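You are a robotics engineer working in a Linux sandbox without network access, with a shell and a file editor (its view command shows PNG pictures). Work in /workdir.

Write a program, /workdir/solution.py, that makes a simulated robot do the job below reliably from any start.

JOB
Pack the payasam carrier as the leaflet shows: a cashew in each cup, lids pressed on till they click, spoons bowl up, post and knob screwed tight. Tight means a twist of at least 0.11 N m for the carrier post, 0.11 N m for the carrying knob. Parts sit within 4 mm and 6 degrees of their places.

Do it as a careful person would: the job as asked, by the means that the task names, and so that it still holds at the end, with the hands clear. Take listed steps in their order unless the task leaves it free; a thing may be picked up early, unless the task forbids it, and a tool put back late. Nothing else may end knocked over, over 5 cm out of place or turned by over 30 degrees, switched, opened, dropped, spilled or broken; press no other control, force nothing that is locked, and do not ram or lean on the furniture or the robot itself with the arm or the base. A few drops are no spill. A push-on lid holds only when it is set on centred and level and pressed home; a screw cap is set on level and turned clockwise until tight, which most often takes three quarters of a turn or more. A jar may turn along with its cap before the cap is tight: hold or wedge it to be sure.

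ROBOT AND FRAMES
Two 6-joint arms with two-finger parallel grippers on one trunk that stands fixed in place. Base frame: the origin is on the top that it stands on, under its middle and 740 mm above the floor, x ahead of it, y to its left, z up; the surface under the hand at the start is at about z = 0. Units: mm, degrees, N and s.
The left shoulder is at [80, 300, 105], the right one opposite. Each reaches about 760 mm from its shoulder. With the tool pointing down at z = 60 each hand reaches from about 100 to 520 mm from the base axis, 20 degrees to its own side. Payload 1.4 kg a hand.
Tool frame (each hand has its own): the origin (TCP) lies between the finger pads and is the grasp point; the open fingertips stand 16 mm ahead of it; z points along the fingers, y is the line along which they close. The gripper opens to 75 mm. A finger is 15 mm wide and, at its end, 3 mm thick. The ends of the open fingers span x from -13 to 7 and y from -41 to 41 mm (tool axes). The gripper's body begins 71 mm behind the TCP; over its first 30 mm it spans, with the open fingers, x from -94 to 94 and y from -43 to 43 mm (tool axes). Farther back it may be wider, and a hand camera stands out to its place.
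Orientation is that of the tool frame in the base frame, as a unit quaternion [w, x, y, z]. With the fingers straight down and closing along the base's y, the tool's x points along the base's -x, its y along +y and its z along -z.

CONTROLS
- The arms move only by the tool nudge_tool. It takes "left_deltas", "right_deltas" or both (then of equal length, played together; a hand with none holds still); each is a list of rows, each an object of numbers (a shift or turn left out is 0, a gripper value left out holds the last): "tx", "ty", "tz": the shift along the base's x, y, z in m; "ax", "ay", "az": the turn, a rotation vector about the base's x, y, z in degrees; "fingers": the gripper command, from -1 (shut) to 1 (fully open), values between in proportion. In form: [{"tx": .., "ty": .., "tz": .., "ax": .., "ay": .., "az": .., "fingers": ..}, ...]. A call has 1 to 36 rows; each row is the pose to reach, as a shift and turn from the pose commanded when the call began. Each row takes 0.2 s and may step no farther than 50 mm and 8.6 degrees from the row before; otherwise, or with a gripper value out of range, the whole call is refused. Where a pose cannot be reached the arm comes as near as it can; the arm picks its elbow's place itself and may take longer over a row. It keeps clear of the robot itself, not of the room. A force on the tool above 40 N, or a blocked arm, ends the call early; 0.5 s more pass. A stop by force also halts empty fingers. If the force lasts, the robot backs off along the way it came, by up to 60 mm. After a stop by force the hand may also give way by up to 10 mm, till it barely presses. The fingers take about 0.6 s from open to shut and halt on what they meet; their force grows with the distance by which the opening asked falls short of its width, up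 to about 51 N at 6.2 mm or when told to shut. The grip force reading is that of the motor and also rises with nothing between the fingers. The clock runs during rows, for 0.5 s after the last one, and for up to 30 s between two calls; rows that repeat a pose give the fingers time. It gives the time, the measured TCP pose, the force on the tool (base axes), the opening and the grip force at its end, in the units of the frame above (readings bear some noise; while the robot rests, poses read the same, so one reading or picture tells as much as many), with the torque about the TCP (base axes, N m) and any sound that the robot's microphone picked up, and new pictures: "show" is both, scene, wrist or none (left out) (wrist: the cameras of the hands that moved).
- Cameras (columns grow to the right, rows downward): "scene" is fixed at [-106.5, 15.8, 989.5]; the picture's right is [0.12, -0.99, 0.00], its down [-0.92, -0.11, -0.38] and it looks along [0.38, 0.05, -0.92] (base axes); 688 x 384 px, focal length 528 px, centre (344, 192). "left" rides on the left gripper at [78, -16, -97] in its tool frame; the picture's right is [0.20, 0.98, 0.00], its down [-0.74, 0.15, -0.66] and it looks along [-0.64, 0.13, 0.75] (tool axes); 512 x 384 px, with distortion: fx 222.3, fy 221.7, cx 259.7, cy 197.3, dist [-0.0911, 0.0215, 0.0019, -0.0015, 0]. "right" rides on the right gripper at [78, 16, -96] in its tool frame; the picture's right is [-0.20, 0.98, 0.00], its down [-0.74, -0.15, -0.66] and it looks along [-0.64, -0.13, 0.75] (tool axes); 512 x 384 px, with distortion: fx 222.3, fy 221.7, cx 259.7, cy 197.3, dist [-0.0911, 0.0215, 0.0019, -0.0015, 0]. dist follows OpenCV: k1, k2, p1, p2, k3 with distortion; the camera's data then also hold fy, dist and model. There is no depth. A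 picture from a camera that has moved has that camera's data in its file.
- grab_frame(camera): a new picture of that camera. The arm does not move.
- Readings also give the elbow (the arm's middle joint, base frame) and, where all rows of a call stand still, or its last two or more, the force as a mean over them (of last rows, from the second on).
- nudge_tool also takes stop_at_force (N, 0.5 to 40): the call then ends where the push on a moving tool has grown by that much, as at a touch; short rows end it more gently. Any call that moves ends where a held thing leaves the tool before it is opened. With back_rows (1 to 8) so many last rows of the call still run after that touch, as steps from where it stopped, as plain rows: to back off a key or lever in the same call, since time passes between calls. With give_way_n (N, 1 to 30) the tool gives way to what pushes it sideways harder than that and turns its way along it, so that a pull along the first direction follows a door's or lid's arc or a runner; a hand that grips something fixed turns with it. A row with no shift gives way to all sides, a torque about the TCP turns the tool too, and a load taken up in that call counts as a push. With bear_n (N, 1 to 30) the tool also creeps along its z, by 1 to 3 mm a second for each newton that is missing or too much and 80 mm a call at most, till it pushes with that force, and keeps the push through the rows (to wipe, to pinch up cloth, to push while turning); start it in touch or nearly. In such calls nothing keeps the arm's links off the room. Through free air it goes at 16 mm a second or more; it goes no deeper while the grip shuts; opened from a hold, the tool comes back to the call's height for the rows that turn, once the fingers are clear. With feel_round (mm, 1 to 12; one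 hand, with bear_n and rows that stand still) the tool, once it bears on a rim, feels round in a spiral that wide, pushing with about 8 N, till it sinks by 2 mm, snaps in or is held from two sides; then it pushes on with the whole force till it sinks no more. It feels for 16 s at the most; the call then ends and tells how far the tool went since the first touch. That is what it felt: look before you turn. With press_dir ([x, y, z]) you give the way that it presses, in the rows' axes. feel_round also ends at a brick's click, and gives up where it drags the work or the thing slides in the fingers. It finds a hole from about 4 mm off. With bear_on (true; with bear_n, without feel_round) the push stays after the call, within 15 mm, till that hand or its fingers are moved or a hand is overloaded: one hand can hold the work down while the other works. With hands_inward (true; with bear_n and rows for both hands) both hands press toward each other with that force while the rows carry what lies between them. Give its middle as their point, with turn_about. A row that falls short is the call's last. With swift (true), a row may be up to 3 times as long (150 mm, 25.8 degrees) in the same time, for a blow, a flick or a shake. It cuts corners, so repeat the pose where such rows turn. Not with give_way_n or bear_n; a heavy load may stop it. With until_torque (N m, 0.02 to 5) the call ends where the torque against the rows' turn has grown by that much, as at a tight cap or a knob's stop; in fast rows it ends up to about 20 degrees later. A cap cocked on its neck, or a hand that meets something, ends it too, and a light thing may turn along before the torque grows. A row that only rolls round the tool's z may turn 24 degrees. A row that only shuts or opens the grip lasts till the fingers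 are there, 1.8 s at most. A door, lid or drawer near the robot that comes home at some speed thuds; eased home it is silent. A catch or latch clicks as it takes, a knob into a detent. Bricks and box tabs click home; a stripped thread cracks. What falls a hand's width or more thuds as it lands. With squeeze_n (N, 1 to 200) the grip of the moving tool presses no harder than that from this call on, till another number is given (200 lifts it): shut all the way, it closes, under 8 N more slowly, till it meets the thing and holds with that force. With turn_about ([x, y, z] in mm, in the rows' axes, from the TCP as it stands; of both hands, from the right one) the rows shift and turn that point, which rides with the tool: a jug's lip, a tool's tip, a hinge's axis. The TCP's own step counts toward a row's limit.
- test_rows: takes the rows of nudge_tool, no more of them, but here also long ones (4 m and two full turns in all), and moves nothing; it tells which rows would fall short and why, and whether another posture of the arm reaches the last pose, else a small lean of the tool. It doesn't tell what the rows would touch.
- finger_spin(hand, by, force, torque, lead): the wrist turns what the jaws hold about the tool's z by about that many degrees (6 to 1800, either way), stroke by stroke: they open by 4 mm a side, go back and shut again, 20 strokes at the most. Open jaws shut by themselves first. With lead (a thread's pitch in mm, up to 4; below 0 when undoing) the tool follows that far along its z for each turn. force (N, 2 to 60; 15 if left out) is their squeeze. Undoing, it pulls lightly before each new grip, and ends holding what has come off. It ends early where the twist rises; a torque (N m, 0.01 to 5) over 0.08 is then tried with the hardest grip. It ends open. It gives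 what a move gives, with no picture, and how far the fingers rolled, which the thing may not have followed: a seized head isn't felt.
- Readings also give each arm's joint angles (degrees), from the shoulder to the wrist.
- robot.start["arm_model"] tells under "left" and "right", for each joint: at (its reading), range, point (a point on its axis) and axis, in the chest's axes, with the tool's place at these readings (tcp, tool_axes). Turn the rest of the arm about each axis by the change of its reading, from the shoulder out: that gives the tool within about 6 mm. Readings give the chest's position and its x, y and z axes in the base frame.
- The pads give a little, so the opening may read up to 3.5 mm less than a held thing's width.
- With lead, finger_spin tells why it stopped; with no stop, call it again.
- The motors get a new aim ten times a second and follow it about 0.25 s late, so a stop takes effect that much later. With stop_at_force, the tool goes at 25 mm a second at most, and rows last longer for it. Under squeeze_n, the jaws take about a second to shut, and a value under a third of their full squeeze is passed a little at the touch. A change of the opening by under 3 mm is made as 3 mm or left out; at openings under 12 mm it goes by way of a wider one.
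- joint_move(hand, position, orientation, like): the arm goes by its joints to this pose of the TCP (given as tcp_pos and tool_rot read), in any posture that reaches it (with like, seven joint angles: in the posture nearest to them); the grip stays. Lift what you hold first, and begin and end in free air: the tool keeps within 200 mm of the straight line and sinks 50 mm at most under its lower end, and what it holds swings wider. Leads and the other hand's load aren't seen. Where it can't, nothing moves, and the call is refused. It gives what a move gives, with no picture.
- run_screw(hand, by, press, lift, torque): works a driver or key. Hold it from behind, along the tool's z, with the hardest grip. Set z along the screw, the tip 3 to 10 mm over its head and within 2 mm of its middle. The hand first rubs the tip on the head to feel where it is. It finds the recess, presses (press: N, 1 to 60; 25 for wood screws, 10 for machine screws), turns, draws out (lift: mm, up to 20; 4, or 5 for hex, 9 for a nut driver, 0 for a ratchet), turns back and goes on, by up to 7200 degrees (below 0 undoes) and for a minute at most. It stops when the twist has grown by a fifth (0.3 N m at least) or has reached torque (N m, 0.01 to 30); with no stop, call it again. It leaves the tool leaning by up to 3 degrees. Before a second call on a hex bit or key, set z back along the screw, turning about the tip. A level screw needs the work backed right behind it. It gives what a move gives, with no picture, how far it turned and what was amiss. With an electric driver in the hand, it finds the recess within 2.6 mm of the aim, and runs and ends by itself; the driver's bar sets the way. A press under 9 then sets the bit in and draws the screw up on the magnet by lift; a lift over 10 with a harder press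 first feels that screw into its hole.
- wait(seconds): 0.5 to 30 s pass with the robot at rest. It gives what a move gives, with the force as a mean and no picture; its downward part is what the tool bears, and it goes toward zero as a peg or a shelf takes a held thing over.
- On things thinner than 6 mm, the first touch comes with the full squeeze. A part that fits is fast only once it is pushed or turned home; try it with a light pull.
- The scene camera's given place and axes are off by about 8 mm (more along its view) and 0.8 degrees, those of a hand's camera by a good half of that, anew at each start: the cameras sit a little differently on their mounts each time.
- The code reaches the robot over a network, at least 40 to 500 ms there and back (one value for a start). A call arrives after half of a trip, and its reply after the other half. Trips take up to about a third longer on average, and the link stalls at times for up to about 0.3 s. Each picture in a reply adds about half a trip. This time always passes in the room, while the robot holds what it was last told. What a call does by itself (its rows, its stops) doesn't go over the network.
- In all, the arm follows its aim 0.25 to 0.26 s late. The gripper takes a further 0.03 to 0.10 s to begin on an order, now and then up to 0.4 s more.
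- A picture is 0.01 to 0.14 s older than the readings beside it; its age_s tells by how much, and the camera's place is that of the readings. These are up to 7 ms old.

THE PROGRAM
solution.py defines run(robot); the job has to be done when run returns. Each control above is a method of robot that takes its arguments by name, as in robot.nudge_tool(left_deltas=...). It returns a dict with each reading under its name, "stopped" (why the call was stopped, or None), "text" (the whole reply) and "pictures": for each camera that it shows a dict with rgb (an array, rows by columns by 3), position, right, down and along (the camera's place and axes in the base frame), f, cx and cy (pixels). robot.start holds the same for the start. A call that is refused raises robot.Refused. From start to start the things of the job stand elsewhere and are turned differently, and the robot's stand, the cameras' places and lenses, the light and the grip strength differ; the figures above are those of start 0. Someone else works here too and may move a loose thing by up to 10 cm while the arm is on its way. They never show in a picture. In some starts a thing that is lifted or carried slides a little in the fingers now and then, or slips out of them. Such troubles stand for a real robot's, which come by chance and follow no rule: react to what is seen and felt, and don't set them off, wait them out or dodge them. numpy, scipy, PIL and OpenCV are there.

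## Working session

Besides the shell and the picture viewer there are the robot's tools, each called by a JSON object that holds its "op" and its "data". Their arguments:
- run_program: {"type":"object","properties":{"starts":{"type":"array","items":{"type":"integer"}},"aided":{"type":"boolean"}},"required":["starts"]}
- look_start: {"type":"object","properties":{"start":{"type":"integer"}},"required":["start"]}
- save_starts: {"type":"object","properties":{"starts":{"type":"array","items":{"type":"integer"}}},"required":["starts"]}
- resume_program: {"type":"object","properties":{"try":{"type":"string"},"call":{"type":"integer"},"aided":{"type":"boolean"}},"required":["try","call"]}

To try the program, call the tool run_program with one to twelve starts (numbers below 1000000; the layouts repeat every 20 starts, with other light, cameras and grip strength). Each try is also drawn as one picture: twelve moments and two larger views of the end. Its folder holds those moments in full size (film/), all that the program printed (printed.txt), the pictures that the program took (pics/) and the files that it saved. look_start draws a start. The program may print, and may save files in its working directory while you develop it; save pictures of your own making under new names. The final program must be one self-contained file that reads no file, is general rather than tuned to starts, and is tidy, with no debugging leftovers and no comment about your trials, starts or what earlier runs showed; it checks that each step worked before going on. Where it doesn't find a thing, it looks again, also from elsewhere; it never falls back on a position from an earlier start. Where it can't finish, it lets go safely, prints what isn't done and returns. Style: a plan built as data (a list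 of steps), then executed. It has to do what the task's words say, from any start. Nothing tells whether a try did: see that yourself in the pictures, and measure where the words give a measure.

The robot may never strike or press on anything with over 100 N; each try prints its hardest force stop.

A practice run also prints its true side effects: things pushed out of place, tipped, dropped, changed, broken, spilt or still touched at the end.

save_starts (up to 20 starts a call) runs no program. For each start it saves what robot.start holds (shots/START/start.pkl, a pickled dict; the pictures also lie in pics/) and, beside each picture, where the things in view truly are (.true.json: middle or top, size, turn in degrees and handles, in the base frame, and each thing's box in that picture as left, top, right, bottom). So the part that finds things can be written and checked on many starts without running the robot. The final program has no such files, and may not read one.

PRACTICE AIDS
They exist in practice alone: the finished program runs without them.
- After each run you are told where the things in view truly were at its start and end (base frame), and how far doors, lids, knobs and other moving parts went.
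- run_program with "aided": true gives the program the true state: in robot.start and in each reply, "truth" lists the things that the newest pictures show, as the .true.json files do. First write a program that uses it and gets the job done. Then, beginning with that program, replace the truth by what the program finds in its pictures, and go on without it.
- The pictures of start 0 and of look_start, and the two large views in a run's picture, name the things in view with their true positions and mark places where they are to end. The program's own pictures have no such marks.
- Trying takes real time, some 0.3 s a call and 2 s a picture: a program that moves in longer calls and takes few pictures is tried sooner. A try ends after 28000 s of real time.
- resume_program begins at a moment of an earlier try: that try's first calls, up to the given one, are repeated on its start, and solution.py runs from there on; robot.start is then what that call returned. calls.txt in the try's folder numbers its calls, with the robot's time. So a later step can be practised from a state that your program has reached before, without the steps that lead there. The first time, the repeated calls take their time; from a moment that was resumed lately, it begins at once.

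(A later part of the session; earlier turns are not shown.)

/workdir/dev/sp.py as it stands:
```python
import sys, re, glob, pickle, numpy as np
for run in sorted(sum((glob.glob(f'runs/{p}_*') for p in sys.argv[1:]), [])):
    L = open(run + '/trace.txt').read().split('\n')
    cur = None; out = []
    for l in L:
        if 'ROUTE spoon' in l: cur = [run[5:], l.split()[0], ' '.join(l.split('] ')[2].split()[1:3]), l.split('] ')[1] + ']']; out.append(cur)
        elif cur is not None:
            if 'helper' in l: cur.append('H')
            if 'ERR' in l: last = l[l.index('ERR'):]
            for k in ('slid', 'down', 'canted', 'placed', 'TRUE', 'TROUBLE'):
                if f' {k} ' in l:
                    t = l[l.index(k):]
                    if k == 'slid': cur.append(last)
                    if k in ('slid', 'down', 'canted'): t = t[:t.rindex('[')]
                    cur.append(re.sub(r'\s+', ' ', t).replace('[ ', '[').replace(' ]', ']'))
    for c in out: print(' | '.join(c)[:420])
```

```bash
cd /workdir; cat src/d_room.py
```

```text
# -------------------------------------------------------------------- room

WORK_AREA = ((90, 530), (-640, 640))
LEAFLET_WIDTH = 480


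def resting(aside, height=0.1, yaw=0.0):
    """The doubt about a thing that stands level."""
    return spread(aside, aside, height, 0.1, 0.1, yaw)


def columns(shape):
    """Upright cylinders (x, y, top, radius) that together hold a shape."""
    found = []
    for piece in shape.pieces:
        if isinstance(piece, Lathe):
            found += [(*piece.at[:2], z, r) for r, z in piece.profile
                      if r > 0 and ((piece.profile >= (r, z)).all(1)).sum() == 1]
        else:
            found += [(x, y, z + r, 8) for x, y, z, r in piece.knots[::3]]
    return np.array(found)


def hand_cloud(arm, opening):
    """Points on the fingers, the gripper's body and the camera, in the tool frame, for one opening or several."""
    points = [(x, 25 * s, -68, s) for x in np.linspace(-94, 25, 11) for s in np.linspace(-1, 1, 11)]
    points += [(x, y, -82, 0) for x in (60, 78, 95) for y in (-6, 9, 23, 38)]
    for z in (14, 8, 2, -5, -14, -24, -35, -45, -55):
        back, thick = -6 - 0.88 * (14 - z), np.interp(z, (-55, -14, 14), (25, 7.5, 3))
        points += [(x, s * y, z, s) for x in np.linspace(back, 6.5, int(2.6 - back / 9))
                   for y in (0, thick) for s in (-1, 1)]
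    points = np.array(points)
    return (points[:, :3] + np.multiply.outer(opening / 2, np.outer(points[:, 3], (0, 1, 0)))) * [1, -arm.side, 1]


class Room:
    """What is known of the table: the things on it, and how to see them and keep clear of them."""

    def __init__(self, robot):
        self.robot, self.belief, self.bodies = robot, Belief(), []
        self.arms = [Arm(robot, name, self.belief) for name in ('left', 'right')]
        for arm in self.arms:
            arm.team = self.arms
        self.carrier, self.trays, self.leaflet = None, [], None

    def add(self, kind, local, cov, parent=None):
        self.bodies.append(Body(self.belief, kind, local, cov, parent))
        return self.bodies[-1]

    def all(self, kind):
        return [body for body in self.bodies if body.kind is kind]

    def aboard(self, body):
        """Whether this is the carrier or something that rides on it."""
        return isinstance(body, Body) and (body is self.carrier or self.aboard(body.parent))

    def sees_carrier(self, shot):
        """Whether a shot shows the carrier, with all that rides on it, where it is thought to be."""
        fits = [fit for body, fit in shot.fits.items() if fit and self.aboard(body)]
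        return sum(fit.support * fit.length for fit in fits) > 0.27 * max(sum(fit.length for fit in fits), 150)

    def other(self, arm):
        return self.arms[arm is self.arms[0]]

    def snap(self, arm):
        return Shot(self.robot.grab_frame(camera=arm.name)['pictures'][arm.name], arm.camera.pose())

    def see_fingers(self, arm):
        """Learns from the fingers' outline how the camera sits on the hand."""
        shot = self.snap(arm)
        shape = Shape(*(Wire(np.c_[edge, np.zeros(len(edge))], inner=(0, 0, 0)) for edge in arm.finger_edges()))
        about = apply(arm.pose(), shape.middle)
        rows = arm.motion(about) - arm.camera.motion(about)
        fit = match(shot, shape, arm.pose(), rows @ self.belief.cov @ rows.T)
        if fit.support > 0.4:
            self.belief.update(rows, fit.weight, fit.pull)
        return fit.support > 0.4

    def look(self, arm, doubts=None):
        """Takes a picture and follows every known thing in it, the most telling one first.

        doubts gives, for things that may have shifted, how far to look round them.
        """
        shot, doubts = self.snap(arm), doubts or {}
        shot.arm, shot.fits = arm, {}
        shot.free[278:] = 0
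        for edge in arm.finger_edges():
            shot.blot(shot.free, apply(arm.pose(), edge), 3)
        eye, other = shot.camera[:3, 3], self.other(arm)
        cloud, beside = hand_cloud(other, other.width), apply(inv(other.pose()), eye)[1]
        for part in (cloud[:, 2] < -60, (cloud[:, 2] > -60) & (cloud[:, 1] * beside > 0)):
            points = apply(other.pose(), cloud[part])
            if apply(inv(shot.camera), points)[:, 2].min() > 40:
                shot.blot(shot.free, points, 1)
        for body in sorted(self.bodies, key=lambda b: norm(b.middle() - eye) / b.kind.shape.size):
            if norm(body.middle() - eye) < 290 + 2 * body.kind.shape.size and not body.squashed:
                self.follow(shot, body, doubts.get(body))
        shot.camera = arm.camera.pose()
        return shot

    def screens(self, shot, body):
        """The shapes and poses of the other things that may hide this one."""
        eye, middle, found = shot.camera[:3, 3], body.middle(), []
        for other in self.bodies:
            if other is not body and len(other.kind.shape.bands):
                offset, ray = other.middle() - eye, middle - eye
                nearest = ray * np.clip(offset @ ray / (ray @ ray), 0, 1)
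                if norm(offset - nearest) < other.kind.shape.size + body.kind.shape.size:
                    found.append((other.kind.shape, other.pose()))
        return found

    def sight(self, shot, body):
        """How the state moves a thing, about its middle, relative to the shot's camera."""
        shot.camera = shot.arm.camera.pose()
        return body.motion(body.middle()) - shot.arm.camera.motion(body.middle())

    def follow(self, shot, body, doubt=None):
        """Fits a thing's outline in the newest shot and takes the result in if it is clear."""
        rows, sway, kind = self.sight(shot, body), body.sway(body.middle()), body.kind
        cov, screens = rows @ self.belief.cov @ rows.T, self.screens(shot, body)
        fit = match(shot, kind.shape, body.pose(), cov, screens)
        if doubt is not None:
            twists, rest = guesses(doubt)
            cov, least, best = cov + sway @ rest @ sway.T, max(kind.clear, fit.support + 0.08 if fit else 0), None
            for twist in twists:
                wide = match(shot, kind.shape, body.base() @ twisted(body.local, twist), cov, screens)
                if (wide and wide.support > least and wide.share > 0.3 - 0.1 * (kind is CARRIER)
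                        and wide.twist @ solve(cov, wide.twist) < 14):
                    fit, least, best = wide, wide.support, twist
            if best is not None:
                body.correct(best)
                self.belief.loosen(body, rest)
                rows = self.sight(shot, body)
        shot.fits[body] = fit
        if fit and fit.support > kind.clear:
            if body.parent is shot.arm:
                depth = np.r_[body.middle() - shot.camera[:3, 3], 0, 0, 0] * 0.7 / kind.shape.size
                fit.soften(np.outer(depth, depth))
            self.belief.update(rows, fit.weight, fit.pull)
            body.misses = 0
        elif fit and fit.share > 0.5 and fit.support < 0.6 * kind.clear:
            body.misses += 1

    def catch_carrier(self, shot):
        """Finds the carrier anew, in a shot whose camera may still stand far from where it is thought."""
        aboard = [body for body in self.bodies if self.aboard(body)]
        score, pose = self.search(CARRIER, [shot], 1, aboard)[0]
        if score < 0.08:
            return False
        about = apply(pose, CARRIER.shape.middle)
        rows, flow = shot.arm.camera.motion(about), shot.flow(about[None], about)[0] / 5
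        cov = rows @ self.belief.cov @ rows.T + resting(60, yaw=7)
        cov = cov - cov @ flow.T @ solve(flow @ cov @ flow.T + np.eye(2), flow @ cov)
        before = bearing(self.carrier.pose()[:3, 0]) if self.carrier else 0
        poses = frame(pose[:3, 3], spin(before + np.arange(-45, 45, 15.)))
        fits = [match(shot, CARRIER.shape, pose, cov, seed=k) for k, pose in enumerate(poses)]
        pose, fit = max(zip(poses, fits), key=lambda pair: pair[1].support if pair[1] else 0)
        if not fit or fit.support < CARRIER.clear * (0.7 if len(aboard) > 2 else 1):
            return False
        self.carrier = self.carrier or self.add(CARRIER, pose, resting(60))
        self.carrier.attach(None, pose, resting(60, yaw=7))
        self.belief.update(self.sight(shot, self.carrier), fit.weight / 4, fit.pull / 4)
        self.belief.loosen(self.carrier, resting(4, yaw=1))
        self.belief.loosen(shot.arm, spread(*[0.1] * 3, *[0.4] * 3, *[0] * 21))
        self.follow(shot, self.carrier)
        return shot.shows(self.carrier)

    def evidence(self, shot, kind, places, blur):
        """How much a shot speaks for a thing at each of these nearby places and each of its turns."""
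        eye, centre = shot.camera[:3, 3], places.mean(0)
        distance, shape = norm(centre - eye), kind.shape
        scores, weights = np.zeros((2, len(kind.yaws), len(places)))
        if distance > 400 + shape.size or not shot.free[shot.index(shot.project(places + shape.middle))].any():
            return scores, weights
        for k, axes in enumerate(spin(np.array(kind.yaws, float))):
            spots = shot.index(shot.project(places[:, None] + kind.patch @ axes.T))
            shown, (mean, scale) = shot.unexplained[spots], kind.tint
            alike = np.exp(-0.5 * np.square((shot.tint[spots] - mean) / scale).sum(2))
            alike = (alike * shown).sum(1) / np.maximum(shown.sum(1), 1)
            weights[k] = shown.mean(1) ** 2 * (250 / distance) ** 2
            likely = alike > 0.1
            if likely.any():
                near = (eye - centre) @ axes
                points, tangents, normals = shape.outline(near, max(3, shape.size / 10))
                keep = np.flatnonzero(~shape.hides(points + 0.3 * normals, near))
                points, tangents = (v[keep[::len(keep) // 90 + 1]] @ axes.T for v in (points, tangents))
                spots = shot.index(shot.project(places[likely, None] + points))
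                shown, bins = shot.unexplained[spots], shot.across(centre + points, tangents)[2]
                edge = (shot.ridge(blur)[(bins, *spots)] * shown).sum(1) / (shown.sum(1) + 3)
                scores[k, likely] = (edge + 0.03) * np.sqrt(alike[likely]) * blur
        return scores, weights

    def search(self, kind, shots, count, ignore=()):
        """The likeliest free places for things of a kind, as (score, pose), best first."""
        step = float(np.clip(round(kind.shape.radius / 10), 2, 6))
        xs, ys = (np.arange(*ends, step) for ends in WORK_AREA)
        grid = np.stack(np.broadcast_arrays(xs[:, None], ys, 0.), -1)
        grid[..., 2] = self.floor(grid)
        total, weight = np.zeros((2, len(kind.yaws), len(xs), len(ys)), np.float32)
        tile, known = int(90 / step), [b for b in self.bodies if b.kind is not STAND and b not in ignore]
        for shot in shots:
            shot.unexplained = shot.free.copy()
            for body in known:
                shot.blot(shot.unexplained, apply(body.pose(), body.kind.shape.cloud), 1)
            scores, weights = np.zeros((2, *total.shape), np.float32)
            for i in range(0, len(xs), tile):
                for j in range(0, len(ys), tile):
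                    part = grid[i:i + tile, j:j + tile]
                    found = self.evidence(shot, kind, part.reshape(-1, 3), 3 if kind is CARRIER else 1)
                    cell = np.s_[:, i:i + tile, j:j + tile]
                    scores[cell], weights[cell] = (f.reshape(-1, *part.shape[:2]) for f in found)
            total += weights * np.array([cv2.dilate(s, np.ones((3, 3))) + s for s in scores]) / 2
            weight += weights
        score, best = total / (weight + 0.4), []
        if kind is SPOON:
            score *= grid[..., 2] == TRAY_FLOOR
        apart = max(kind.shape.radius, kind.shape.height / 3)
        taken = [(body.place(), apart if body.kind is kind else body.kind.shape.radius) for body in known]
        for _ in range(count):
            for place, radius in taken:
                score[:, norm((grid - place)[..., :2], axis=2) < radius + 0.7 * kind.shape.radius] = -1
            k, i, j = np.unravel_index(score.argmax(), score.shape)
            best.append((score[k, i, j], frame(grid[i, j], spin(float(kind.yaws[k])))))
            taken = [(grid[i, j], apart)]
        return best

    def backing(self, kind, pose, cov, shots):
        """How well a thing's outline fits, over all the shots that would show it at this pose."""
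        screens = [(body.kind.shape, body.pose()) for body in self.bodies
                   if len(body.kind.shape.bands) and norm(body.place() - pose[:3, 3]) < 150]
        fits = [match(shot, kind.shape, pose, cov, screens) for shot in shots
                if norm(shot.camera[:3, 3] - pose[:3, 3]) < 420]
        fits = [fit for fit in fits if fit and fit.share > 0.5]
        return sum(fit.support * fit.length ** 2 for fit in fits) / (sum(fit.length ** 2 for fit in fits) + 1)

    def find_trays(self, shots):
        """The trays, as the rectangles round what looks teal from above."""
        xs, ys = (np.arange(low - 40, high + 40, 2.) for low, high in WORK_AREA)
        grid = np.stack(np.broadcast_arrays(xs[:, None], ys, TRAY_RIM - 2), -1)
        teal = weight = 1e-3
        for shot in shots:
            spots = shot.index(shot.project(grid))
            near = shot.free[spots] * (250 / norm(grid - shot.camera[:3, 3], axis=2)) ** 4
            teal, weight = teal + near * (shot.tint[spots][..., 0] < -0.2), weight + near
        mask = cv2.morphologyEx(np.uint8((teal / weight > 0.5) & (weight > 0.05)), cv2.MORPH_OPEN, np.ones((4, 4)))
        self.trays = []
        for contour in cv2.findContours(mask, cv2.RETR_EXTERNAL, cv2.CHAIN_APPROX_SIMPLE)[0]:
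            if cv2.contourArea(contour) > 2500:
                (x, y), size, yaw = cv2.minAreaRect(np.float32(grid[contour[:, 0, 1], contour[:, 0, 0], :2]))
                self.trays.append((frame((x, y, 0), spin(yaw)), np.divide(size, 2)))

    def floor(self, points):
        """The height of what things stand on: a tray or the table."""
        inside = np.zeros(points.shape[:-1], bool)
        for pose, half in self.trays:
            inside |= (abs(apply(inv(pose), points)[..., :2]) < half).all(-1)
        return inside * TRAY_FLOOR

    def rims(self):
        """Upright cylinders (x, y, top, radius) along the trays' rims."""
        found = [np.zeros((0, 4))]
        for pose, half in self.trays:
            corners = (half - 0.5) * [(1, 1), (-1, 1), (-1, -1), (1, -1), (1, 1)]
            rim = np.vstack([np.linspace(a, b, 60) for a, b in zip(corners, corners[1:])])
            found.append(np.c_[apply(pose, np.c_[rim, [TRAY_RIM] * len(rim)]), [3.5] * len(rim)])
        return np.vstack(found)

    def nearest_rim(self, place):
        """How far a place is from the nearest rim, and the way off it."""
        gaps = (place - self.rims()[:, :3]) * [1, 1, 0]
        near = norm(gaps, axis=1) + 1
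        return near.min(initial=999), unit(near ** -4 @ gaps)

    def obstacles(self, ignore=()):
        """Such cylinders round the rims and all that is not in a hand."""
        found = [self.rims()]
        for body in self.bodies:
            if body not in ignore and not isinstance(body.parent, Arm):
                own = columns(body.kind.shape)
                found.append(np.c_[apply(body.pose(), own[:, :3]), own[:, 3]])
        return np.vstack(found)

    def clearance(self, poses, cloud, ignore=(), wall=True):
        """For each tool pose, how far these points of the hand stay from the things on the table."""
        points = apply(poses.reshape(-1, 4, 4), cloud).astype(np.float32)
        clear = np.minimum(np.where(cloud[..., 2] < -20, points[..., 2] - TRAY_FLOOR, 20), 20)
        if wall and self.leaflet is not None:
            x, y, z = np.moveaxis(points - self.leaflet, -1, 0)
            clear = np.minimum(clear, np.maximum(0.25 * z - x, abs(y) - LEAFLET_WIDTH / 2))
        order = np.argsort(points[..., 2], axis=None)
        flat, clear = points.reshape(-1, 3)[order], clear.ravel()
        for x, y, top, radius in self.obstacles(ignore):
            count = np.searchsorted(flat[:, 2], top + 20)
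            low = flat[:count]
            gaps = np.maximum(np.hypot(low[:, 0] - x, low[:, 1] - y) - radius, low[:, 2] - top)
            clear[order[:count]] = np.minimum(clear[order[:count]], gaps)
        return clear.reshape(len(points), -1).min(1)

    def course(self, arm, goal, opening=None):
        """Postures that lift the hand as far as needed, swing it over and lower it to a pose."""
        cloud = hand_cloud(arm, max(arm.width, opening or 0))
        if arm.held:
            cloud = np.vstack([cloud, apply(arm.held.local, arm.held.kind.shape.cloud)])
        ends = arm.pose(), goal
        for lift in range(0, 200, 15):
            level = max(end[2, 3] for end in ends) + lift
            heights = [np.linspace(0, level - end[2, 3], int((level - end[2, 3]) / 25 + 1.95)) for end in ends]
            rise, fall = (arm.reaching(raised(end, height), roughly=True) for end, height in zip(ends, heights))
            swing = np.linspace(rise[-1], fall[-1], int(abs(rise[-1] - fall[-1]).max() / 1.5) + 2)
            if self.clearance(arm.truly(swing)[0], cloud, wall=False).min() > 14:
                break
        corner = [rise[-1]] if len(rise) > 1 else []
        return np.array([*rise[1:], *corner, *fall[::-1]])

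    def travel(self, arm, goal, opening=None, pace=30):
        arm.drive(self.course(arm, goal, opening), pace, opening)

    def view(self, arm, place, yaw, tilt, doubts=None):
        self.travel(arm, frame(place, pointing(yaw, tilt)), None if arm.held else FULL_OPENING, pace=40)
        return self.look(arm, doubts)
```

```bash
cd /workdir; export OMP_NUM_THREADS=1; python3 dev/sp.py 040 | sed -E 's/\| H //; s/ERR\[[^]]*\] [0-9]+\/[0-9]+ \|//' | cut -c1-330 | awk -F'|' '{s=$1; for(i=2;i<=NF;i++) if ($i ~ /canted|TRUE|TROUBLE|down/) s=s"|"$i; print s}'; grep -n "def prop" -A28 dev/prog040.py
```

```text
040_start69 | down [5.8 0.3 0.3] [2.3 -0.1 87.9]  | canted [6.6 0.3 0.3] [2.9 -0.2 87.8]  | TRUE spoon [2. 0.] 59.0 tilt 0 yaw -2
040_start69 | down [4.8 -0.7 1.5] [1.5 -0.7 89.]  | canted [7. -0.4 1.3] [3.4 -0.8 88.9]  | TRUE spoon [2. 0.] 59.0 tilt 1 yaw 4
040_start69 | down [3.4 -0.1 0.6] [0.3 -0.2 88.1]  | canted [6.4 -0.2 0.6] [2.9 -0.8 88.1]  | TRUE spoon [2. 0.] 59.0 tilt 0 yaw -1
040_start69 | down [4.9 0.2 1.2] [1.5 0.1 88.7]  | canted [7.6 0.1 1.5] [3.3 -0.2 89.]  | TRUE spoon [3. -1.] 59.0 tilt 2 yaw -1
040_start72 | down [5.6 0.3 0.2] [1.7 0.1 87.8]  | canted [6.3 0.3 0.] [2.7 -0.4 87.6]  | TRUE spoon [2. 0.] 59.0 tilt 0 yaw 0
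040_start72 | down [6.8 0.3 0.7] [2.6 -0.1 88.2]  | canted [6.8 0.3 0.7] [2.6 -0.1 88.2]  | TRUE spoon [2. 0.] 59.0 tilt 2 yaw -1
040_start72 | down [5.5 -0. 1.4] [1.5 -0.1 88.9]  | canted [6.4 0.2 1.2] [3.3 -0.5 88.7]  | TRUE spoon [2. 0.] 59.0 tilt 1 yaw 0
040_start72 | down [5.7 0.4 0.4] [1.8 0.1 87.9]  | canted [6.7 -0.2 0.5] [2.8 -0.7 88.]  | TRUE spoon [2. 0.] 59.0 tilt 0 yaw -2
040_start73 | down [5.1 -0. 1.2] [1.3 -0.3 88.7]  | canted [6.8 0. 1.5] [3. -0.8 89.]  | TRUE spoon [2. 0.] 59.0 tilt 0 yaw 1
040_start73 | down [4.4 -0. 1.2] [0.7 -0.5 88.7]  | canted [11.1 0.7 1.] [6.9 -1.1 88.4]  | TRUE spoon [4. 0.] 59.0 tilt 5 yaw 2
040_start73 | TROUBLE there is no room for the fingers at the spoon
040_start73 | down [5.1 0. 0.9] [1.4 -0.1 88.4]  | canted [6.4 0.2 1.] [2.9 -0.3 88.5]  | TRUE spoon [2. 0.] 59.0 tilt 0 yaw 0
040_start73 | down [5.4 -0.6 1.] [1.7 -0.6 88.5]  | canted [9.1 0. 1.2] [4.5 -1. 88.7]  | TRUE spoon [2. 0.] 59.0 tilt 2 yaw -1
040_start74 | down [4.4 0.7 -0.7] [1.6 0.2 86.9]  | canted [9.3 0.7 -0.7] [5.7 -0.7 86.8]  
040_start74 | down [5.4 -0. 0.9] [2.2 -0. 88.5]  | canted [8.2 0.1 1.2] [4.3 0.7 88.7]  | TRUE spoon [3. -0.4] 59.0 tilt 2 yaw 1
040_start74 | down [6.3 -0.7 -0.4] [2.9 -0.4 87.1]  | canted [7.9 -0.9 -0.3] [4.2 -0.6 87.2]  | TRUE spoon [2.4 0.] 59.0 tilt 3 yaw 0
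040_start74 | down [4.5 0.1 1.] [1.7 -0.2 88.5]  | canted [7.4 0.9 1.] [4.2 -0.4 88.5]  | TRUE spoon [4. -0.6] 59.0 tilt 4 yaw -1
040_start74 | down [7.5 0.3 -0.] [3.8 0.1 87.5]  | canted [7.5 0.3 -0.] [3.8 0.1 87.5]  | TRUE spoon [3.6 -0.] 59.0 tilt 2 yaw 0
040_start75 | down [7.3 1.1 -0.4] [3. 0.2 87.1]  | canted [7.3 1.1 -0.4] [3. 0.2 87.1]  | TRUE spoon [3. -1.] 59.0 tilt 2 yaw 0
040_start75 | down [7. 0.7 0.4] [3. 0.1 87.9]  | canted [7. 0.7 0.4] [3. 0.1 87.9]  | TRUE spoon [2. 0.] 59.0 tilt 1 yaw -2
040_start75 | down [6.3 1.2 2.4] [2.1 0.2 89.9]  | canted [6.7 1.3 2.4] [2.3 0.1 89.9]  | TRUE spoon [1. 0.] 59.0 tilt 0 yaw 1
040_start75 | down [4.6 0.7 0.1] [0.8 -0.1 87.6]  | canted [6.8 0.2 -0.1] [3. -1. 87.5]  | TRUE spoon [2. 0.] 59.0 tilt 1 yaw 0
040_start76 | down [5.2 -0.1 -0.2] [1.2 -0.2 87.3]  | canted [6.8 -0.2 -0.3] [2.6 -0.5 87.2]  | TRUE spoon [2. 0.3] 59.0 tilt 0 yaw 0
040_start76 | down [4.8 0. -0.1] [1.2 0.1 87.4]  | canted [6.8 0. -0.2] [3. -0.2 87.4]  | TRUE spoon [2.7 0.] 59.0 tilt 0 yaw 1
040_start76 | down [4.6 0.7 -1.3] [1.2 0.7 86.3]  | canted [6.3 0.9 -1.2] [2.5 0.1 86.3]  
040_start76 | down [4.9 0. 0.7] [1. -0. 88.2]  | canted [7.2 0.6 0.5] [3. 0.4 88.]  | TRUE spoon [3. -0.3] 59.0 tilt 3 yaw 0
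040_start76 | down [5.8 0. 0.9] [1.3 -0. 88.4]  | canted [7. 0.1 1.] [2.3 -0.2 88.5]  
040_start76 | down [4.4 0.2 0.2] [0.5 0. 87.7]  | canted [7.8 0.7 0.5] [3.8 -0.5 88.]  | TRUE spoon [2.3 -0.] 59.0 tilt 0 yaw 1
1655:    def prop(self, grasp, seat):
1656-        """Stands a spoon flat against that wall of its tube which its bowl weighs to, so that it stays upright."""
1657-        arm, body, goal = grasp.arm, grasp.arm.held, seat.pose()
1658-        bowl = apply(body.local, BOWL * UP)
1659-
1660-        def foot_first(height):
1661-            pose = self.carrying(grasp, seat, height, (TUBE_PLAY + 2.5, 0))
1662-            return twisted(pose, np.r_[0, 0, 0, -1.7 * goal[:3, 1]], apply(pose, body.local[:3, 3]))
1663-
1664-        self.lower(grasp, seat, 18, pace=4)
1665-        arm.drive(arm.reaching(np.array([foot_first(12), foot_first(5)])), 3)
1666-        arm.settle(foot_first(4), 1.2, bowl)
1667-        say('  slid', seat.offset(body).round(1), round(lean(body.pose()), 1), arm.force)
1668-        for height in (0.5, -2.5):
1669-            arm.drive(arm.reaching(foot_first(height)), 3, pressing=True)
1670-        say('  down', seat.offset(body).round(1), (apply(inv(seat.pose()), apply(arm.pose(), bowl))).round(1), arm.force)
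1671-        for _ in range(10):
1672-            gap = (apply(goal, (TUBE_PLAY + 2.5, 0, 0)) - apply(arm.pose(), bowl)) * [1, 1, 0]
1673-            if gap @ goal[:3, 0] < 1.7:
1674-                break
1675-            arm.drive(arm.edging(bowl, unit(gap) * min(norm(gap), 2.2)))
1676-        say('  canted', seat.offset(body).round(1), (apply(inv(seat.pose()), apply(arm.pose(), bowl))).round(1), arm.force)
1677-        if seat.offset(body)[2] > 15:
1678-            raise Trouble('the spoon sticks in its tube')
1679-
1680-    def let_go(self, arm, seat):
1681-        body, arm.held = arm.held, None
1682-        arm.drive(arm.joints)
1683-        pose = body.pose()
```

```bash
cd /workdir; cat src/c_arm.py
```

```text
# -------------------------------------------------------------------- arms

JOINTS = [0, 1, 3, 4, 5, 6]
FRICTION_LAG = np.array([0.22, 0.5, 0.45, 0.28, 0.35, 0.35])
STICKING_LAG = np.array([0.5, 1.0, 0.9, 0.7, 0.8, 0.8])
WOBBLE = np.array([0.07, 0.08, 0.08, 0.15, 0.15, 0.15])
HAND_BONES = [(-46, -45, -85), (-46, 45, -85), (70, 0, -97), (-20, 0, -85), (0, 0, 0)]


class Chain:
    """An arm's nominal kinematics, for many postures at once."""

    def __init__(self, model, chest):
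        self.zero = np.array(model['at'])[JOINTS]
        self.low, self.high = np.array(model['range'])[JOINTS].T + [[0, 0, 20, 0, 0, 0], [0] * 6]
        self.axes = unit(np.array(model['axis'])[JOINTS])
        self.points = np.array(model['point'])[JOINTS] + chest
        self.tool = frame(np.array(model['tcp']) + chest,
                          Rotation.from_matrix(np.transpose(model['tool_axes'])).as_matrix())

    def links(self, joints):
        """The tool's pose, and each joint's axis with a point on it."""
        pose, axes, points = frame(np.zeros(joints.shape[:-1] + (3,))), [], []
        for j, (axis, point) in enumerate(zip(self.axes, self.points)):
            axes.append(pose[..., :3, :3] @ axis)
            points.append(pose[..., :3, :3] @ point + pose[..., :3, 3])
            a, skew = (joints[..., j, None, None] - self.zero[j]) * RAD, np.cross(np.eye(3), axis)
            rotation = np.eye(3) + np.sin(a) * skew + (1 - np.cos(a)) * (skew @ skew)
            pose = pose @ frame(point - rotation @ point, rotation)
        return pose @ self.tool, np.stack(axes, -2), np.stack(points, -2)

    def forward(self, joints):
        """The tool's pose, and its twist for one degree of each joint."""
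        pose, axes, points = self.links(joints)
        moves = np.concatenate([np.cross(axes, pose[..., None, :3, 3] - points) * RAD, axes], -1)
        return pose, moves.swapaxes(-1, -2)

    def bones(self, joints):
        """For each of some postures, points along the forearm, the wrist and the hand."""
        pose, _, points = self.links(joints)
        ends = np.concatenate([points[:, 2:], apply(pose, HAND_BONES)], 1)
        return np.concatenate(np.linspace(ends[:, :-1], ends[:, 1:], 6), 1)

    def inverse(self, goals):
        """Elbow-up postures for these tool poses, and whether each one gets there."""
        heading = bearing(goals[:, :3, 3] - self.points[0])
        joints = np.tile([0, 15, 90, 65, 90, 0.], (len(goals), 1))
        joints[:, 0] = heading * self.axes[0, 2]
        joints[:, 5] = wrapped(bearing(goals[:, :3, 1]) - 90 - heading) * np.sign(self.axes[5, 2])
        scale = np.array([1, 1, 1, 3.5, 3.5, 3.5])
        for _ in range(20):
            pose, moves = self.forward(joints)
            error, moves = between(pose, goals) * scale, moves * scale[:, None]
            if abs(error).max() < 0.02:
                break
            back = moves.transpose(0, 2, 1)
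            joints = joints + np.clip(solve(back @ moves + 0.01 * np.eye(6), back @ error[..., None])[..., 0], -15, 15)
        return joints, norm(error, axis=1) < 1


class Arm:
    """One arm: its readings, an estimate of how they err, and moves that allow for friction.

    A joint truly stands off its reading by a fixed offset, a sag under gravity,
    the play in its gears and a wobble that changes as it moves.
    """

    def __init__(self, robot, name, belief):
        self.robot, self.name, self.belief = robot, name, belief
        self.side = 1 if name == 'left' else -1
        self.chain = Chain(robot.start['arm_model'][name], np.array(robot.start['chest position']))
        self.errors = np.array([[0] * 6, [0, 1, 0.3, 1, 0, 0], [0.14, 0.04, 0.04, 0.04, 0.06, 0.08], [0] * 6])
        self.shift, self.slack, self.lag = np.zeros(3), np.zeros(6), np.zeros(6)
        self.joints, self.held = np.array(robot.start[name + '_joint angles'])[JOINTS], None
        self.clicked, self.hindered, self.team = False, False, [self]
        belief.enrol(self, spread(0.8, 0.8, 0.8, 3.5, 3.5, 4, 0, 0.5, 0.4, 0.6, 0.6, 0, *[0.07] * 6, *WOBBLE, 12, 12, 12))
        self.read(robot.start)
        belief.update(self.motion(self.place())[:3], np.eye(3) / 25, (self.reading[:3, 3] - self.place()) / 25)
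        mirror = np.diag([1., -self.side, 1, 1])
        self.camera = Body(belief, None, mirror @ CAMERA_MOUNT @ np.diag([-self.side, 1, 1, 1]),
                           spread(3.5, 2.5, 4.5, 0.3, 0.3, 0.3), self)

    def read(self, reply):
        w, x, y, z = reply[self.name + '_tool_rot']
        self.reading = frame(reply[self.name + '_tcp_pos'], Rotation.from_quat([x, y, z, w]).as_matrix())
        joints = np.array(reply[self.name + '_joint angles'])[JOINTS]
        pose, moves = self.chain.forward(joints)
        joints = joints + solve(moves.T @ moves + spread(*[2] * 6), moves.T @ between(pose, self.reading))
        moved, self.joints = joints - self.joints, joints
        self.width, self.force = reply[self.name + '_grip_width'], np.array(reply[self.name + '_ft_force'])
        self.torque = np.array(reply[self.name + '_ft_torque'])
        self.clicked = self.clicked or any(sound in str(reply.get('heard')) for sound in ('snap', 'click'))
        self.slack = np.clip(self.slack + moved / 0.15, -1, 1)
        self.lag = self.lag - moved
        kept = np.exp(-abs(moved) / 6 - norm(moved) / 30)
        wobble = np.arange(18, 24) + self.slot.start
        self.errors[3] *= kept
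        self.belief.cov[wobble] *= kept[:, None]
        self.belief.cov[:, wobble] *= kept
        self.belief.cov[wobble, wobble] += (1 - kept ** 2) * WOBBLE ** 2
        self.known = None

    def correct(self, change):
        self.errors, self.shift = self.errors + change[:24].reshape(4, 6), self.shift + change[24:]
        self.known = None

    def factors(self, joints):
        """What the offset, sag, play and wobble of each joint are multiplied by."""
        pose, moves = self.chain.forward(joints)
        sink = 120 * np.cross(moves[..., 3:, :], pose[..., :3, 2:3], axis=-2)[..., 2, :] - moves[..., 2, :] / RAD
        return np.stack(np.broadcast_arrays(1, sink / 300, -self.slack, 1), -2)

    def truly(self, joints):
        pose, moves = self.chain.forward(joints + (self.factors(joints) * self.errors).sum(-2))
        return frame(self.shift) @ pose, moves

    def pose(self):
        self.known = self.known or self.truly(self.joints)
        return self.known[0]

    def place(self):
        return self.pose()[:3, 3]

    def motion(self, point):
        moves = lever(point - self.place()) @ self.known[1]
        rows = np.zeros((6, len(self.belief.cov)))
        rows[:, self.slot] = np.hstack([moves * f for f in self.factors(self.joints)] + [np.eye(6, 3)])
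        return rows

    def heading(self, point):
        return bearing(point - self.chain.points[0])

    def postures(self, goals):
        """Joint readings at which the tool truly has these poses, and their distance from the limits."""
        joints, solved = self.chain.inverse(frame(-self.shift) @ goals.reshape(-1, 4, 4))
        joints = joints - (self.factors(joints) * self.errors).sum(-2)
        margin = np.minimum(joints - self.chain.low, self.chain.high - joints).min(1)
        return joints, np.where(solved, margin, -99)

    def reaching(self, goals, roughly=False):
        """Postures for these poses, the tool leant outward or inward as far as it takes to get there."""
        goals = goals.reshape(-1, 4, 4)
        axes = spin(self.heading(goals[:, :3, 3])) @ [0, -1, 0]
        tilts = np.r_[0:50:2.5, -2.5:-35:-2.5]
        leant = np.array([frame(goals[:, :3, 3], turn(axes * t) @ goals[:, :3, :3]) for t in tilts])
        joints, margin = self.postures(leant)
        fits = margin.reshape(len(tilts), -1) > 1.5
        if not (roughly or fits.any(0).all()):
            raise Trouble(f'a place is out of the {self.name} arm\'s reach')
        joints = joints.reshape(len(tilts), -1, 6)[fits.argmax(0), np.arange(len(goals))]
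        return np.clip(joints, self.chain.low + 1.5, self.chain.high - 1.5)

    def edging(self, point, shift):
        """A posture that moves a point of the tool a little aside, if possible by the two joints that stick least."""
        moves = lever(apply(self.pose(), point) - self.place()) @ self.known[1]
        joints = self.joints.copy()
        joints[[0, 3]] += solve(moves[:2, [0, 3]], shift[:2])
        return joints if joints[3] < self.chain.high[3] - 1 else self.reaching(frame(shift) @ self.pose())

    def finger_edges(self):
        return [(np.array(edge) + [0, s * self.width / 2, 0]) * [1, -self.side, 1]
                for s, edge in zip((1, -1), FINGER_EDGES)]

    def drive(self, path, pace=30, opening=None, pressing=False, **options):
        """Runs through postures, this many mm a row, and returns the last reply."""
        postures, lag, commands = [self.joints], self.lag, []
        for goal in np.reshape(path, (-1, 6)):
            gap = between(*self.chain.forward(np.array([postures[-1], goal]))[0])
            count = int(max(norm(gap[:3]) / pace, norm(gap[3:]) / 5.5)) + 1
            way = np.sign(goal - postures[-1]) * (abs(goal - postures[-1]) > 0.06)
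            ahead = np.clip(way * lag, FRICTION_LAG, STICKING_LAG if count == 1 else FRICTION_LAG)
            lag = np.where(way, way * ahead, np.clip(lag, -STICKING_LAG, STICKING_LAG))
            postures += list(np.linspace(postures[-1], goal, count + 1)[1:])
            commands += [posture + lag for posture in postures[-count:]]
        reply = self.command(commands, opening, **options)
        if reply['stopped'] and not options:
            raise Trouble(f'the {self.name} arm was stopped: {reply["stopped"]}')
        if not pressing:
            self.lag = np.clip(self.lag, -STICKING_LAG, STICKING_LAG)
        return reply

    def rows(self, aims, opening=None):
        """Joint aims as the rows of a call, counted from the first of them."""
        fingers = {} if opening is None else {'fingers': float(np.clip(2 * opening / FULL_OPENING - 1, -1, 1))}
        poses = self.chain.forward(np.array(aims))[0]
        twists = between(poses[0], poses[1:]) * [0.001, 0.001, 0.001, 1, 1, 1]
        return {self.name + '_deltas':
                [dict(zip(('tx', 'ty', 'tz', 'ax', 'ay', 'az'), map(float, t)), **fingers) for t in twists]}

    def command(self, commands, opening=None, **options):
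        """Sends joint aims, with as many between them as the rows' limits ask for."""
        aims = [self.joints + self.lag]
        for aim in commands:
            gap = between(*self.chain.forward(np.array([aims[-1], aim]))[0])
            aims += list(np.linspace(aims[-1], aim, int(max(norm(gap[:3]) / 45, norm(gap[3:]) / 8)) + 2)[1:])
        for first in range(0, len(aims) - 1, 36):
            batch = aims[first:first + 37]
            reply = self.robot.nudge_tool(**self.rows(batch, opening), **options)
            self.lag = batch[-1] - self.joints
            for arm in self.team:
                arm.read(reply)
            self.hindered = 'other arm' in reply['text']
            if reply['stopped'] or 'bear_n' in options:
                self.lag = np.zeros(6)
            if reply['stopped']:
                break
        return reply

    def allows(self, goal, opening):
        """Whether the robot, which keeps its hands off its own body, lets the tool come down to this pose."""
        outward = (goal[:3, 3] - self.chain.points[0]) * [1, 1, 0]
        if norm(outward) > 190:
            return True
        if abs(self.width - opening) > 4:
            self.grip(opening)
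        shifts = np.outer((100, -5, -5), unit(outward)) + np.outer((70, 35, -6), UP)
        aims = [self.joints + self.lag, *self.reaching(frame(shifts) @ goal, roughly=True)]
        return 'robot\'s body' not in self.robot.test_rows(**self.rows(aims))['text']

    def grip(self, opening, **options):
        return self.command([self.joints + self.lag], opening, **options)

    def rise(self, height):
        """Goes straight up, however far below the tool its aim has been pressing."""
        start = self.pose()
        for _ in range(6):
            left = start[2, 3] + height - self.place()[2]
            if left < 4:
                break
            self.drive(self.reaching(raised(start, height - np.linspace(left, 0, int(left / 12) + 2)[1:]), True), 10)

    def descend(self, goal):
        """Goes down to a pose, or until the fingertips rest just short of it."""
        for most in (np.inf, 6, 4):
            self.drive(self.reaching(goal), 4)
            short = (apply(self.pose(), TIP) - apply(goal, TIP))[2]
            if short < 1.2:
                return
            if short > most:
                raise Trouble(f'something is under the {self.name} hand\'s fingers')

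    def settle(self, goal, tolerance, point=(0, 0, 0), pace=12):
        """Homes in on a nearby pose until a point of the tool is this close to its place."""
        balked = 0
        for attempt in range(8):
            error = between(self.pose(), goal)
            error[:3] = apply(goal, point) - apply(self.pose(), point)
            aside = norm(error[:2])
            level = abs(error[2]) < max(1.2, tolerance) and norm(error[3:]) < max(1.1, tolerance)
            if level and aside < tolerance + 0.08 * attempt:
                break
            before = apply(self.pose(), point)
            self.drive(self.edging(point, error[:3]) if level and aside < 3 else self.reaching(goal), pace)
            gain = (apply(self.pose(), point) - before) @ unit(error[:3])
            balked = balked + 1 if norm(error[:3]) > 3.5 and gain < 0.25 * norm(error[:3]) else 0
            if balked == 2:
                raise Trouble(f'something is in the {self.name} hand\'s way')
```

```bash
cd /workdir; cat dev/rp3.py; echo ------; cat dev/ld.py; echo ------; cat src/z_dev.py; echo ------; cat dev/x10.py; cat build.sh; ls runs | tail -20; df -h . | tail -1
```

```text
"""replay a run from a checkpoint: exec this, then job = replay(RUN, n, end); finish(job) raises End"""
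import sys, os, glob, pickle
os.makedirs('/tmp/rp', exist_ok=True); os.chdir('/tmp/rp')
exec(open(os.environ.get('PROG', '/workdir/dev/prog.py')).read() + open('/workdir/src/z_dev.py').read())
np.set_printoptions(suppress=True, linewidth=200)
class End(BaseException): pass
class Replay:
    Refused = KeyError
    def __init__(s, run, n, end, base=0):
        s.d = f'/workdir/runs/{run}'; s.start, s.log = pickle.load(open(s.d + '/log.pkl', 'rb')); s.i = n - base; s.end = end - base
        s.k = sum(l[0] == 'grab_frame' for l in s.log[:s.i]) - 1
        s.files = sorted((f for f in glob.glob(s.d + '/pics/*.png') if '/000_' not in f), key=lambda f: int(f.split('/')[-1].split('_')[0]))
    def __getattr__(s, name):
        if name.startswith('_'): raise AttributeError(name)
        def call(**kw):
            if s.i >= min(s.end, len(s.log)): raise End
            n, k, rep = s.log[s.i]; s.i += 1
            if n != name: print('DIVERGED', s.i, n, name); raise End
            if n == 'grab_frame':
                s.k += 1; c = kw['camera']; p = dict(rep['pictures'][c]); s.file = s.files[s.k]; p['rgb'] = cv2.imread(s.file)[:, :, ::-1].copy(); s.pic = p; return {**rep, 'pictures': {c: p}}
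            return rep
        return call
def replay(run, n, end):
    global REC, RP
    RP = Replay(run, n, end); REC = _Rec(RP); return resume(run, n)
def ckpts(run): return {l.split(' ', 2)[2].strip(): int(l.split()[0]) for l in open(f'/workdir/runs/{run}/trace.txt') if ' CKPT ' in l}
def _draw(*a): pass
def ckpt(*a): pass
def say(*a): pass
------
"""load a checkpoint offline"""
import sys; sys.path.insert(0,'/workdir/dev')
src=open('/workdir/dev/prog.py').read()+open('/workdir/src/z_dev.py').read()
exec(src)
np.set_printoptions(suppress=True,linewidth=200)
class _R: start=None; Refused=Exception
REC=_Rec(_R())
def say(*a): print(*a)
------


import pickle as _pk, time as _tm, traceback as _tb, io as _io
class _Rec:
    def __init__(s, robot):
        s._r, s.log, s.start, s.Refused, s.base = robot, [], robot.start, robot.Refused, 0
    def __getattr__(s, name):
        if name.startswith('_'): raise AttributeError(name)
        f = getattr(s._r, name)
        def call(**kw):
            rep = f(**kw); keep = dict(rep)
            if rep.get('pictures'):
                keep['pictures'] = {c: {**p, 'rgb': None} for c, p in rep['pictures'].items()}
            s.log.append((name, kw, keep))
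            odd = [l for l in rep['text'].split('\n') if l and not l.startswith(('left_', 'right_', 'left joints', 'right joints', 'time', 'chest', 'pic', 'truth'))]
            key = ' '.join(odd)[:60]; same = key == getattr(s, '_key', None) and 'reach' in key; s._key = key
            if name not in ('grab_frame', 'test_rows') and (rep['stopped'] or odd) and not same: say('  !', ' | '.join(odd)[:300], [k for k in rep if 'sound' in k or 'heard' in k])
            return rep
        return call
_KINDS = {k.name: k for k in list(globals().values()) if isinstance(k, Kind)}
_CLS = {k: v for k, v in globals().items() if isinstance(v, type) and v.__module__ == __name__}
def say(*a):
    with open('trace.txt', 'a') as f: print(REC.base + len(REC.log), *a, file=f)
def _dump(obj, name):
    class P(_pk.Pickler):
        def persistent_id(s, o):
            if isinstance(o, Kind): return 'K' + o.name
            if isinstance(o, _Rec): return 'R'
            if isinstance(o, Step): return 'S%d' % PLAN.index(o)
            if isinstance(o, type) and _CLS.get(o.__name__) is o: return 'C' + o.__name__
    with open(name, 'wb') as f: P(f).dump(obj)
def _load(name):
    class U(_pk.Unpickler):
        def persistent_load(s, p): return REC if p == 'R' else PLAN[int(p[1:])] if p[0] == 'S' else (_KINDS if p[0] == 'K' else _CLS)[p[1:]]
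    return U(open(name, 'rb')).load()
def ckpt(job, name=''):
    n = REC.base + len(REC.log); _dump(job, f'ck_{n}.pkl'); say('CKPT', name)
def resume(run, n):
    REC.base = n; job = _load(f'/workdir/runs/{run}/ck_{n}.pkl')
    for k, v in dict(done=list(job.packed), tried=[], undo=None).items(): job.__dict__.setdefault(k, v)
    return job
def truth(name, near):
    for n, kw, r in REC.log[::-1]:
        if n == 'grab_frame' and r.get('truth'):
            c = [t for t in r['truth'] if name in t['name']]
            if c:
                t = min(c, key=lambda t: norm(np.array(t['centre']) - near)); return t['centre'], t['tilt'], t['yaw']
            return
_NAMES = dict(cup='payasam cup', lid='cup lid', post='carrier post', knob='knob', washer='washer', plate='keeper', spoon='spoon', cashew='cashew')
_CAR = [None]
def _err(room, b):
    c = truth('carrier base', 0); _CAR[0] = c = c or _CAR[0]
    t = truth(_NAMES[b.kind.name], b.middle())
    if not (t and c and room.carrier): return ''
    e = b.middle() - room.carrier.middle() - (np.array(t[0]) - c[0])
    return f'ERR{e.round(0)} {t[1]}/{lean(b.pose()):.0f}' if norm(e) < 40 else ''
def _true(job, step):
    b = job.packed.get(step); c = truth('carrier base', 0) or _CAR[0]
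    t = b and truth(_NAMES[b.kind.name], b.middle())
    if t and c:
        at = np.array(step.at, float) + (step.on.at if step.on else 0)
        d = np.array(t[0]) - apply(frame(np.array(c[0]) * [1, 1, 0], spin(wrapped(c[2], 90))), at)
        say('TRUE', b.kind.name, d[:2].round(1), t[0][2], 'tilt', t[1], 'yaw', round(wrapped(t[2] - c[2], 90)))
def finish(job):
    for step in PLAN:
        if step not in job.done and not job.attempt(step): break
    job.leave(); print('done', len(job.done))
_attempt = Job.attempt
def _attempt2(self, step):
    if not self.done and not self.packed: ckpt(self, 'survey')
    say('STEP', PLAN.index(step), step.text); r = _attempt(self, step); _true(self, step); ckpt(self, f'after {PLAN.index(step)} {r}'); return r
Job.attempt = _attempt2
def _draw(room, shot, s=1.5):
    im = cv2.resize(np.clip((shot.image / 20) ** 2 - 8, 0, 255).astype(np.uint8)[:, :, ::-1], None, fx=s, fy=s, interpolation=cv2.INTER_CUBIC); tx = []
    for b, f in shot.fits.items():
        P = outline(shot, b.kind.shape, b.pose(), room.screens(shot, b), 4)[0]
        if not len(P) or not f: continue
        U = shot.project(P)
        for u, v in U: cv2.circle(im, (int((u + .5) * s * 16 - 8), int((v + .5) * s * 16 - 8)), 7, (0, 255, 0) if f.support > b.kind.clear else (0, 0, 255), -1, cv2.LINE_AA, 4)
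    im = im[::-1, ::-1].copy(); n = REC.base + len(REC.log)
    cv2.putText(im, str(n), (5, 20), 0, .7, (0, 0, 255), 2); cv2.imwrite(f'o_{n:04d}.jpg', im, [1, 88])
_look = Room.look
def _look2(self, arm, doubts=None):
    before = {b: b.local.copy() for b in self.bodies}; p0 = arm.place()
    shot = _look(self, arm, doubts); _draw(self, shot)
    say('  look', arm.name[0], (arm.place() - p0).round(1), *[f'{b.kind.name}:{f.support:.2f}/{f.share:.1f}' + (f'>{between(before[b], b.local).round(1)}' if norm(between(before[b], b.local)) > 1 else '') for b, f in shot.fits.items() if f and (b in (doubts or {}) or b is arm.held or b is self.carrier or f.support < b.kind.clear and f.share > .5 or norm(between(before[b], b.local)) > 3)], *[_err(self, a.held) for a in self.arms if a.held])
    return shot
Room.look = _look2
_settle = Arm.settle
def _settle2(self, goal, tolerance, point=(0, 0, 0), *a, **k):
    n = len(REC.log); e0 = apply(self.pose(), point) - apply(goal, point); r = _settle(self, goal, tolerance, point, *a, **k)
    say('  settle', len(REC.log) - n, e0.round(1), '->', (apply(self.pose(), point) - apply(goal, point)).round(1), between(goal, self.pose())[3:].round(1)); return r
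Arm.settle = _settle2
_run = run
def run(robot):
    np.set_printoptions(suppress=True, linewidth=200)
    rec, t0, c0 = _Rec(robot), _tm.time(), _tm.process_time()
    globals()['REC'] = rec
    try: globals().get('experiment', _run)(rec)
    except Exception: say(_tb.format_exc()); print(_tb.format_exc()[-600:])
    _pk.dump((dict(robot.start), rec.log), open('log.pkl', 'wb'))
    print('real', round(_tm.time() - t0), 'cpu', round(_tm.process_time() - c0))
------
def experiment(robot):
    job = Job(robot); job.survey(); globals()["ATTEMPTS"] = 3
    say('SPOONS', [b.place().round() for b in job.room.all(SPOON)], job.room.carrier.place().round(1))
    for step in PLAN[16:]: job.attempt(step)
    for step in PLAN[16:]:
        job.packed.pop(step, None)
        job.attempt(step)
    job.leave()
#!/bin/bash
cd /workdir; cat src/[a-e]_*.py > dev/prog.py
if [ "$1" = final ]; then cp dev/prog.py solution.py; else cat dev/prog.py src/z_dev.py $1 > solution.py; fi
python3 -m py_compile solution.py
037_start23
038_start25
039_start42
039_start46
039_start47
039_start48
039_start50
039_start51
040_start69
040_start72
040_start73
040_start74
040_start75
040_start76
041_start42
041_start46
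041_start48
041_start73
041_start74
041_start76
/dev/vda        252G  7.4G   74G  10% /
```

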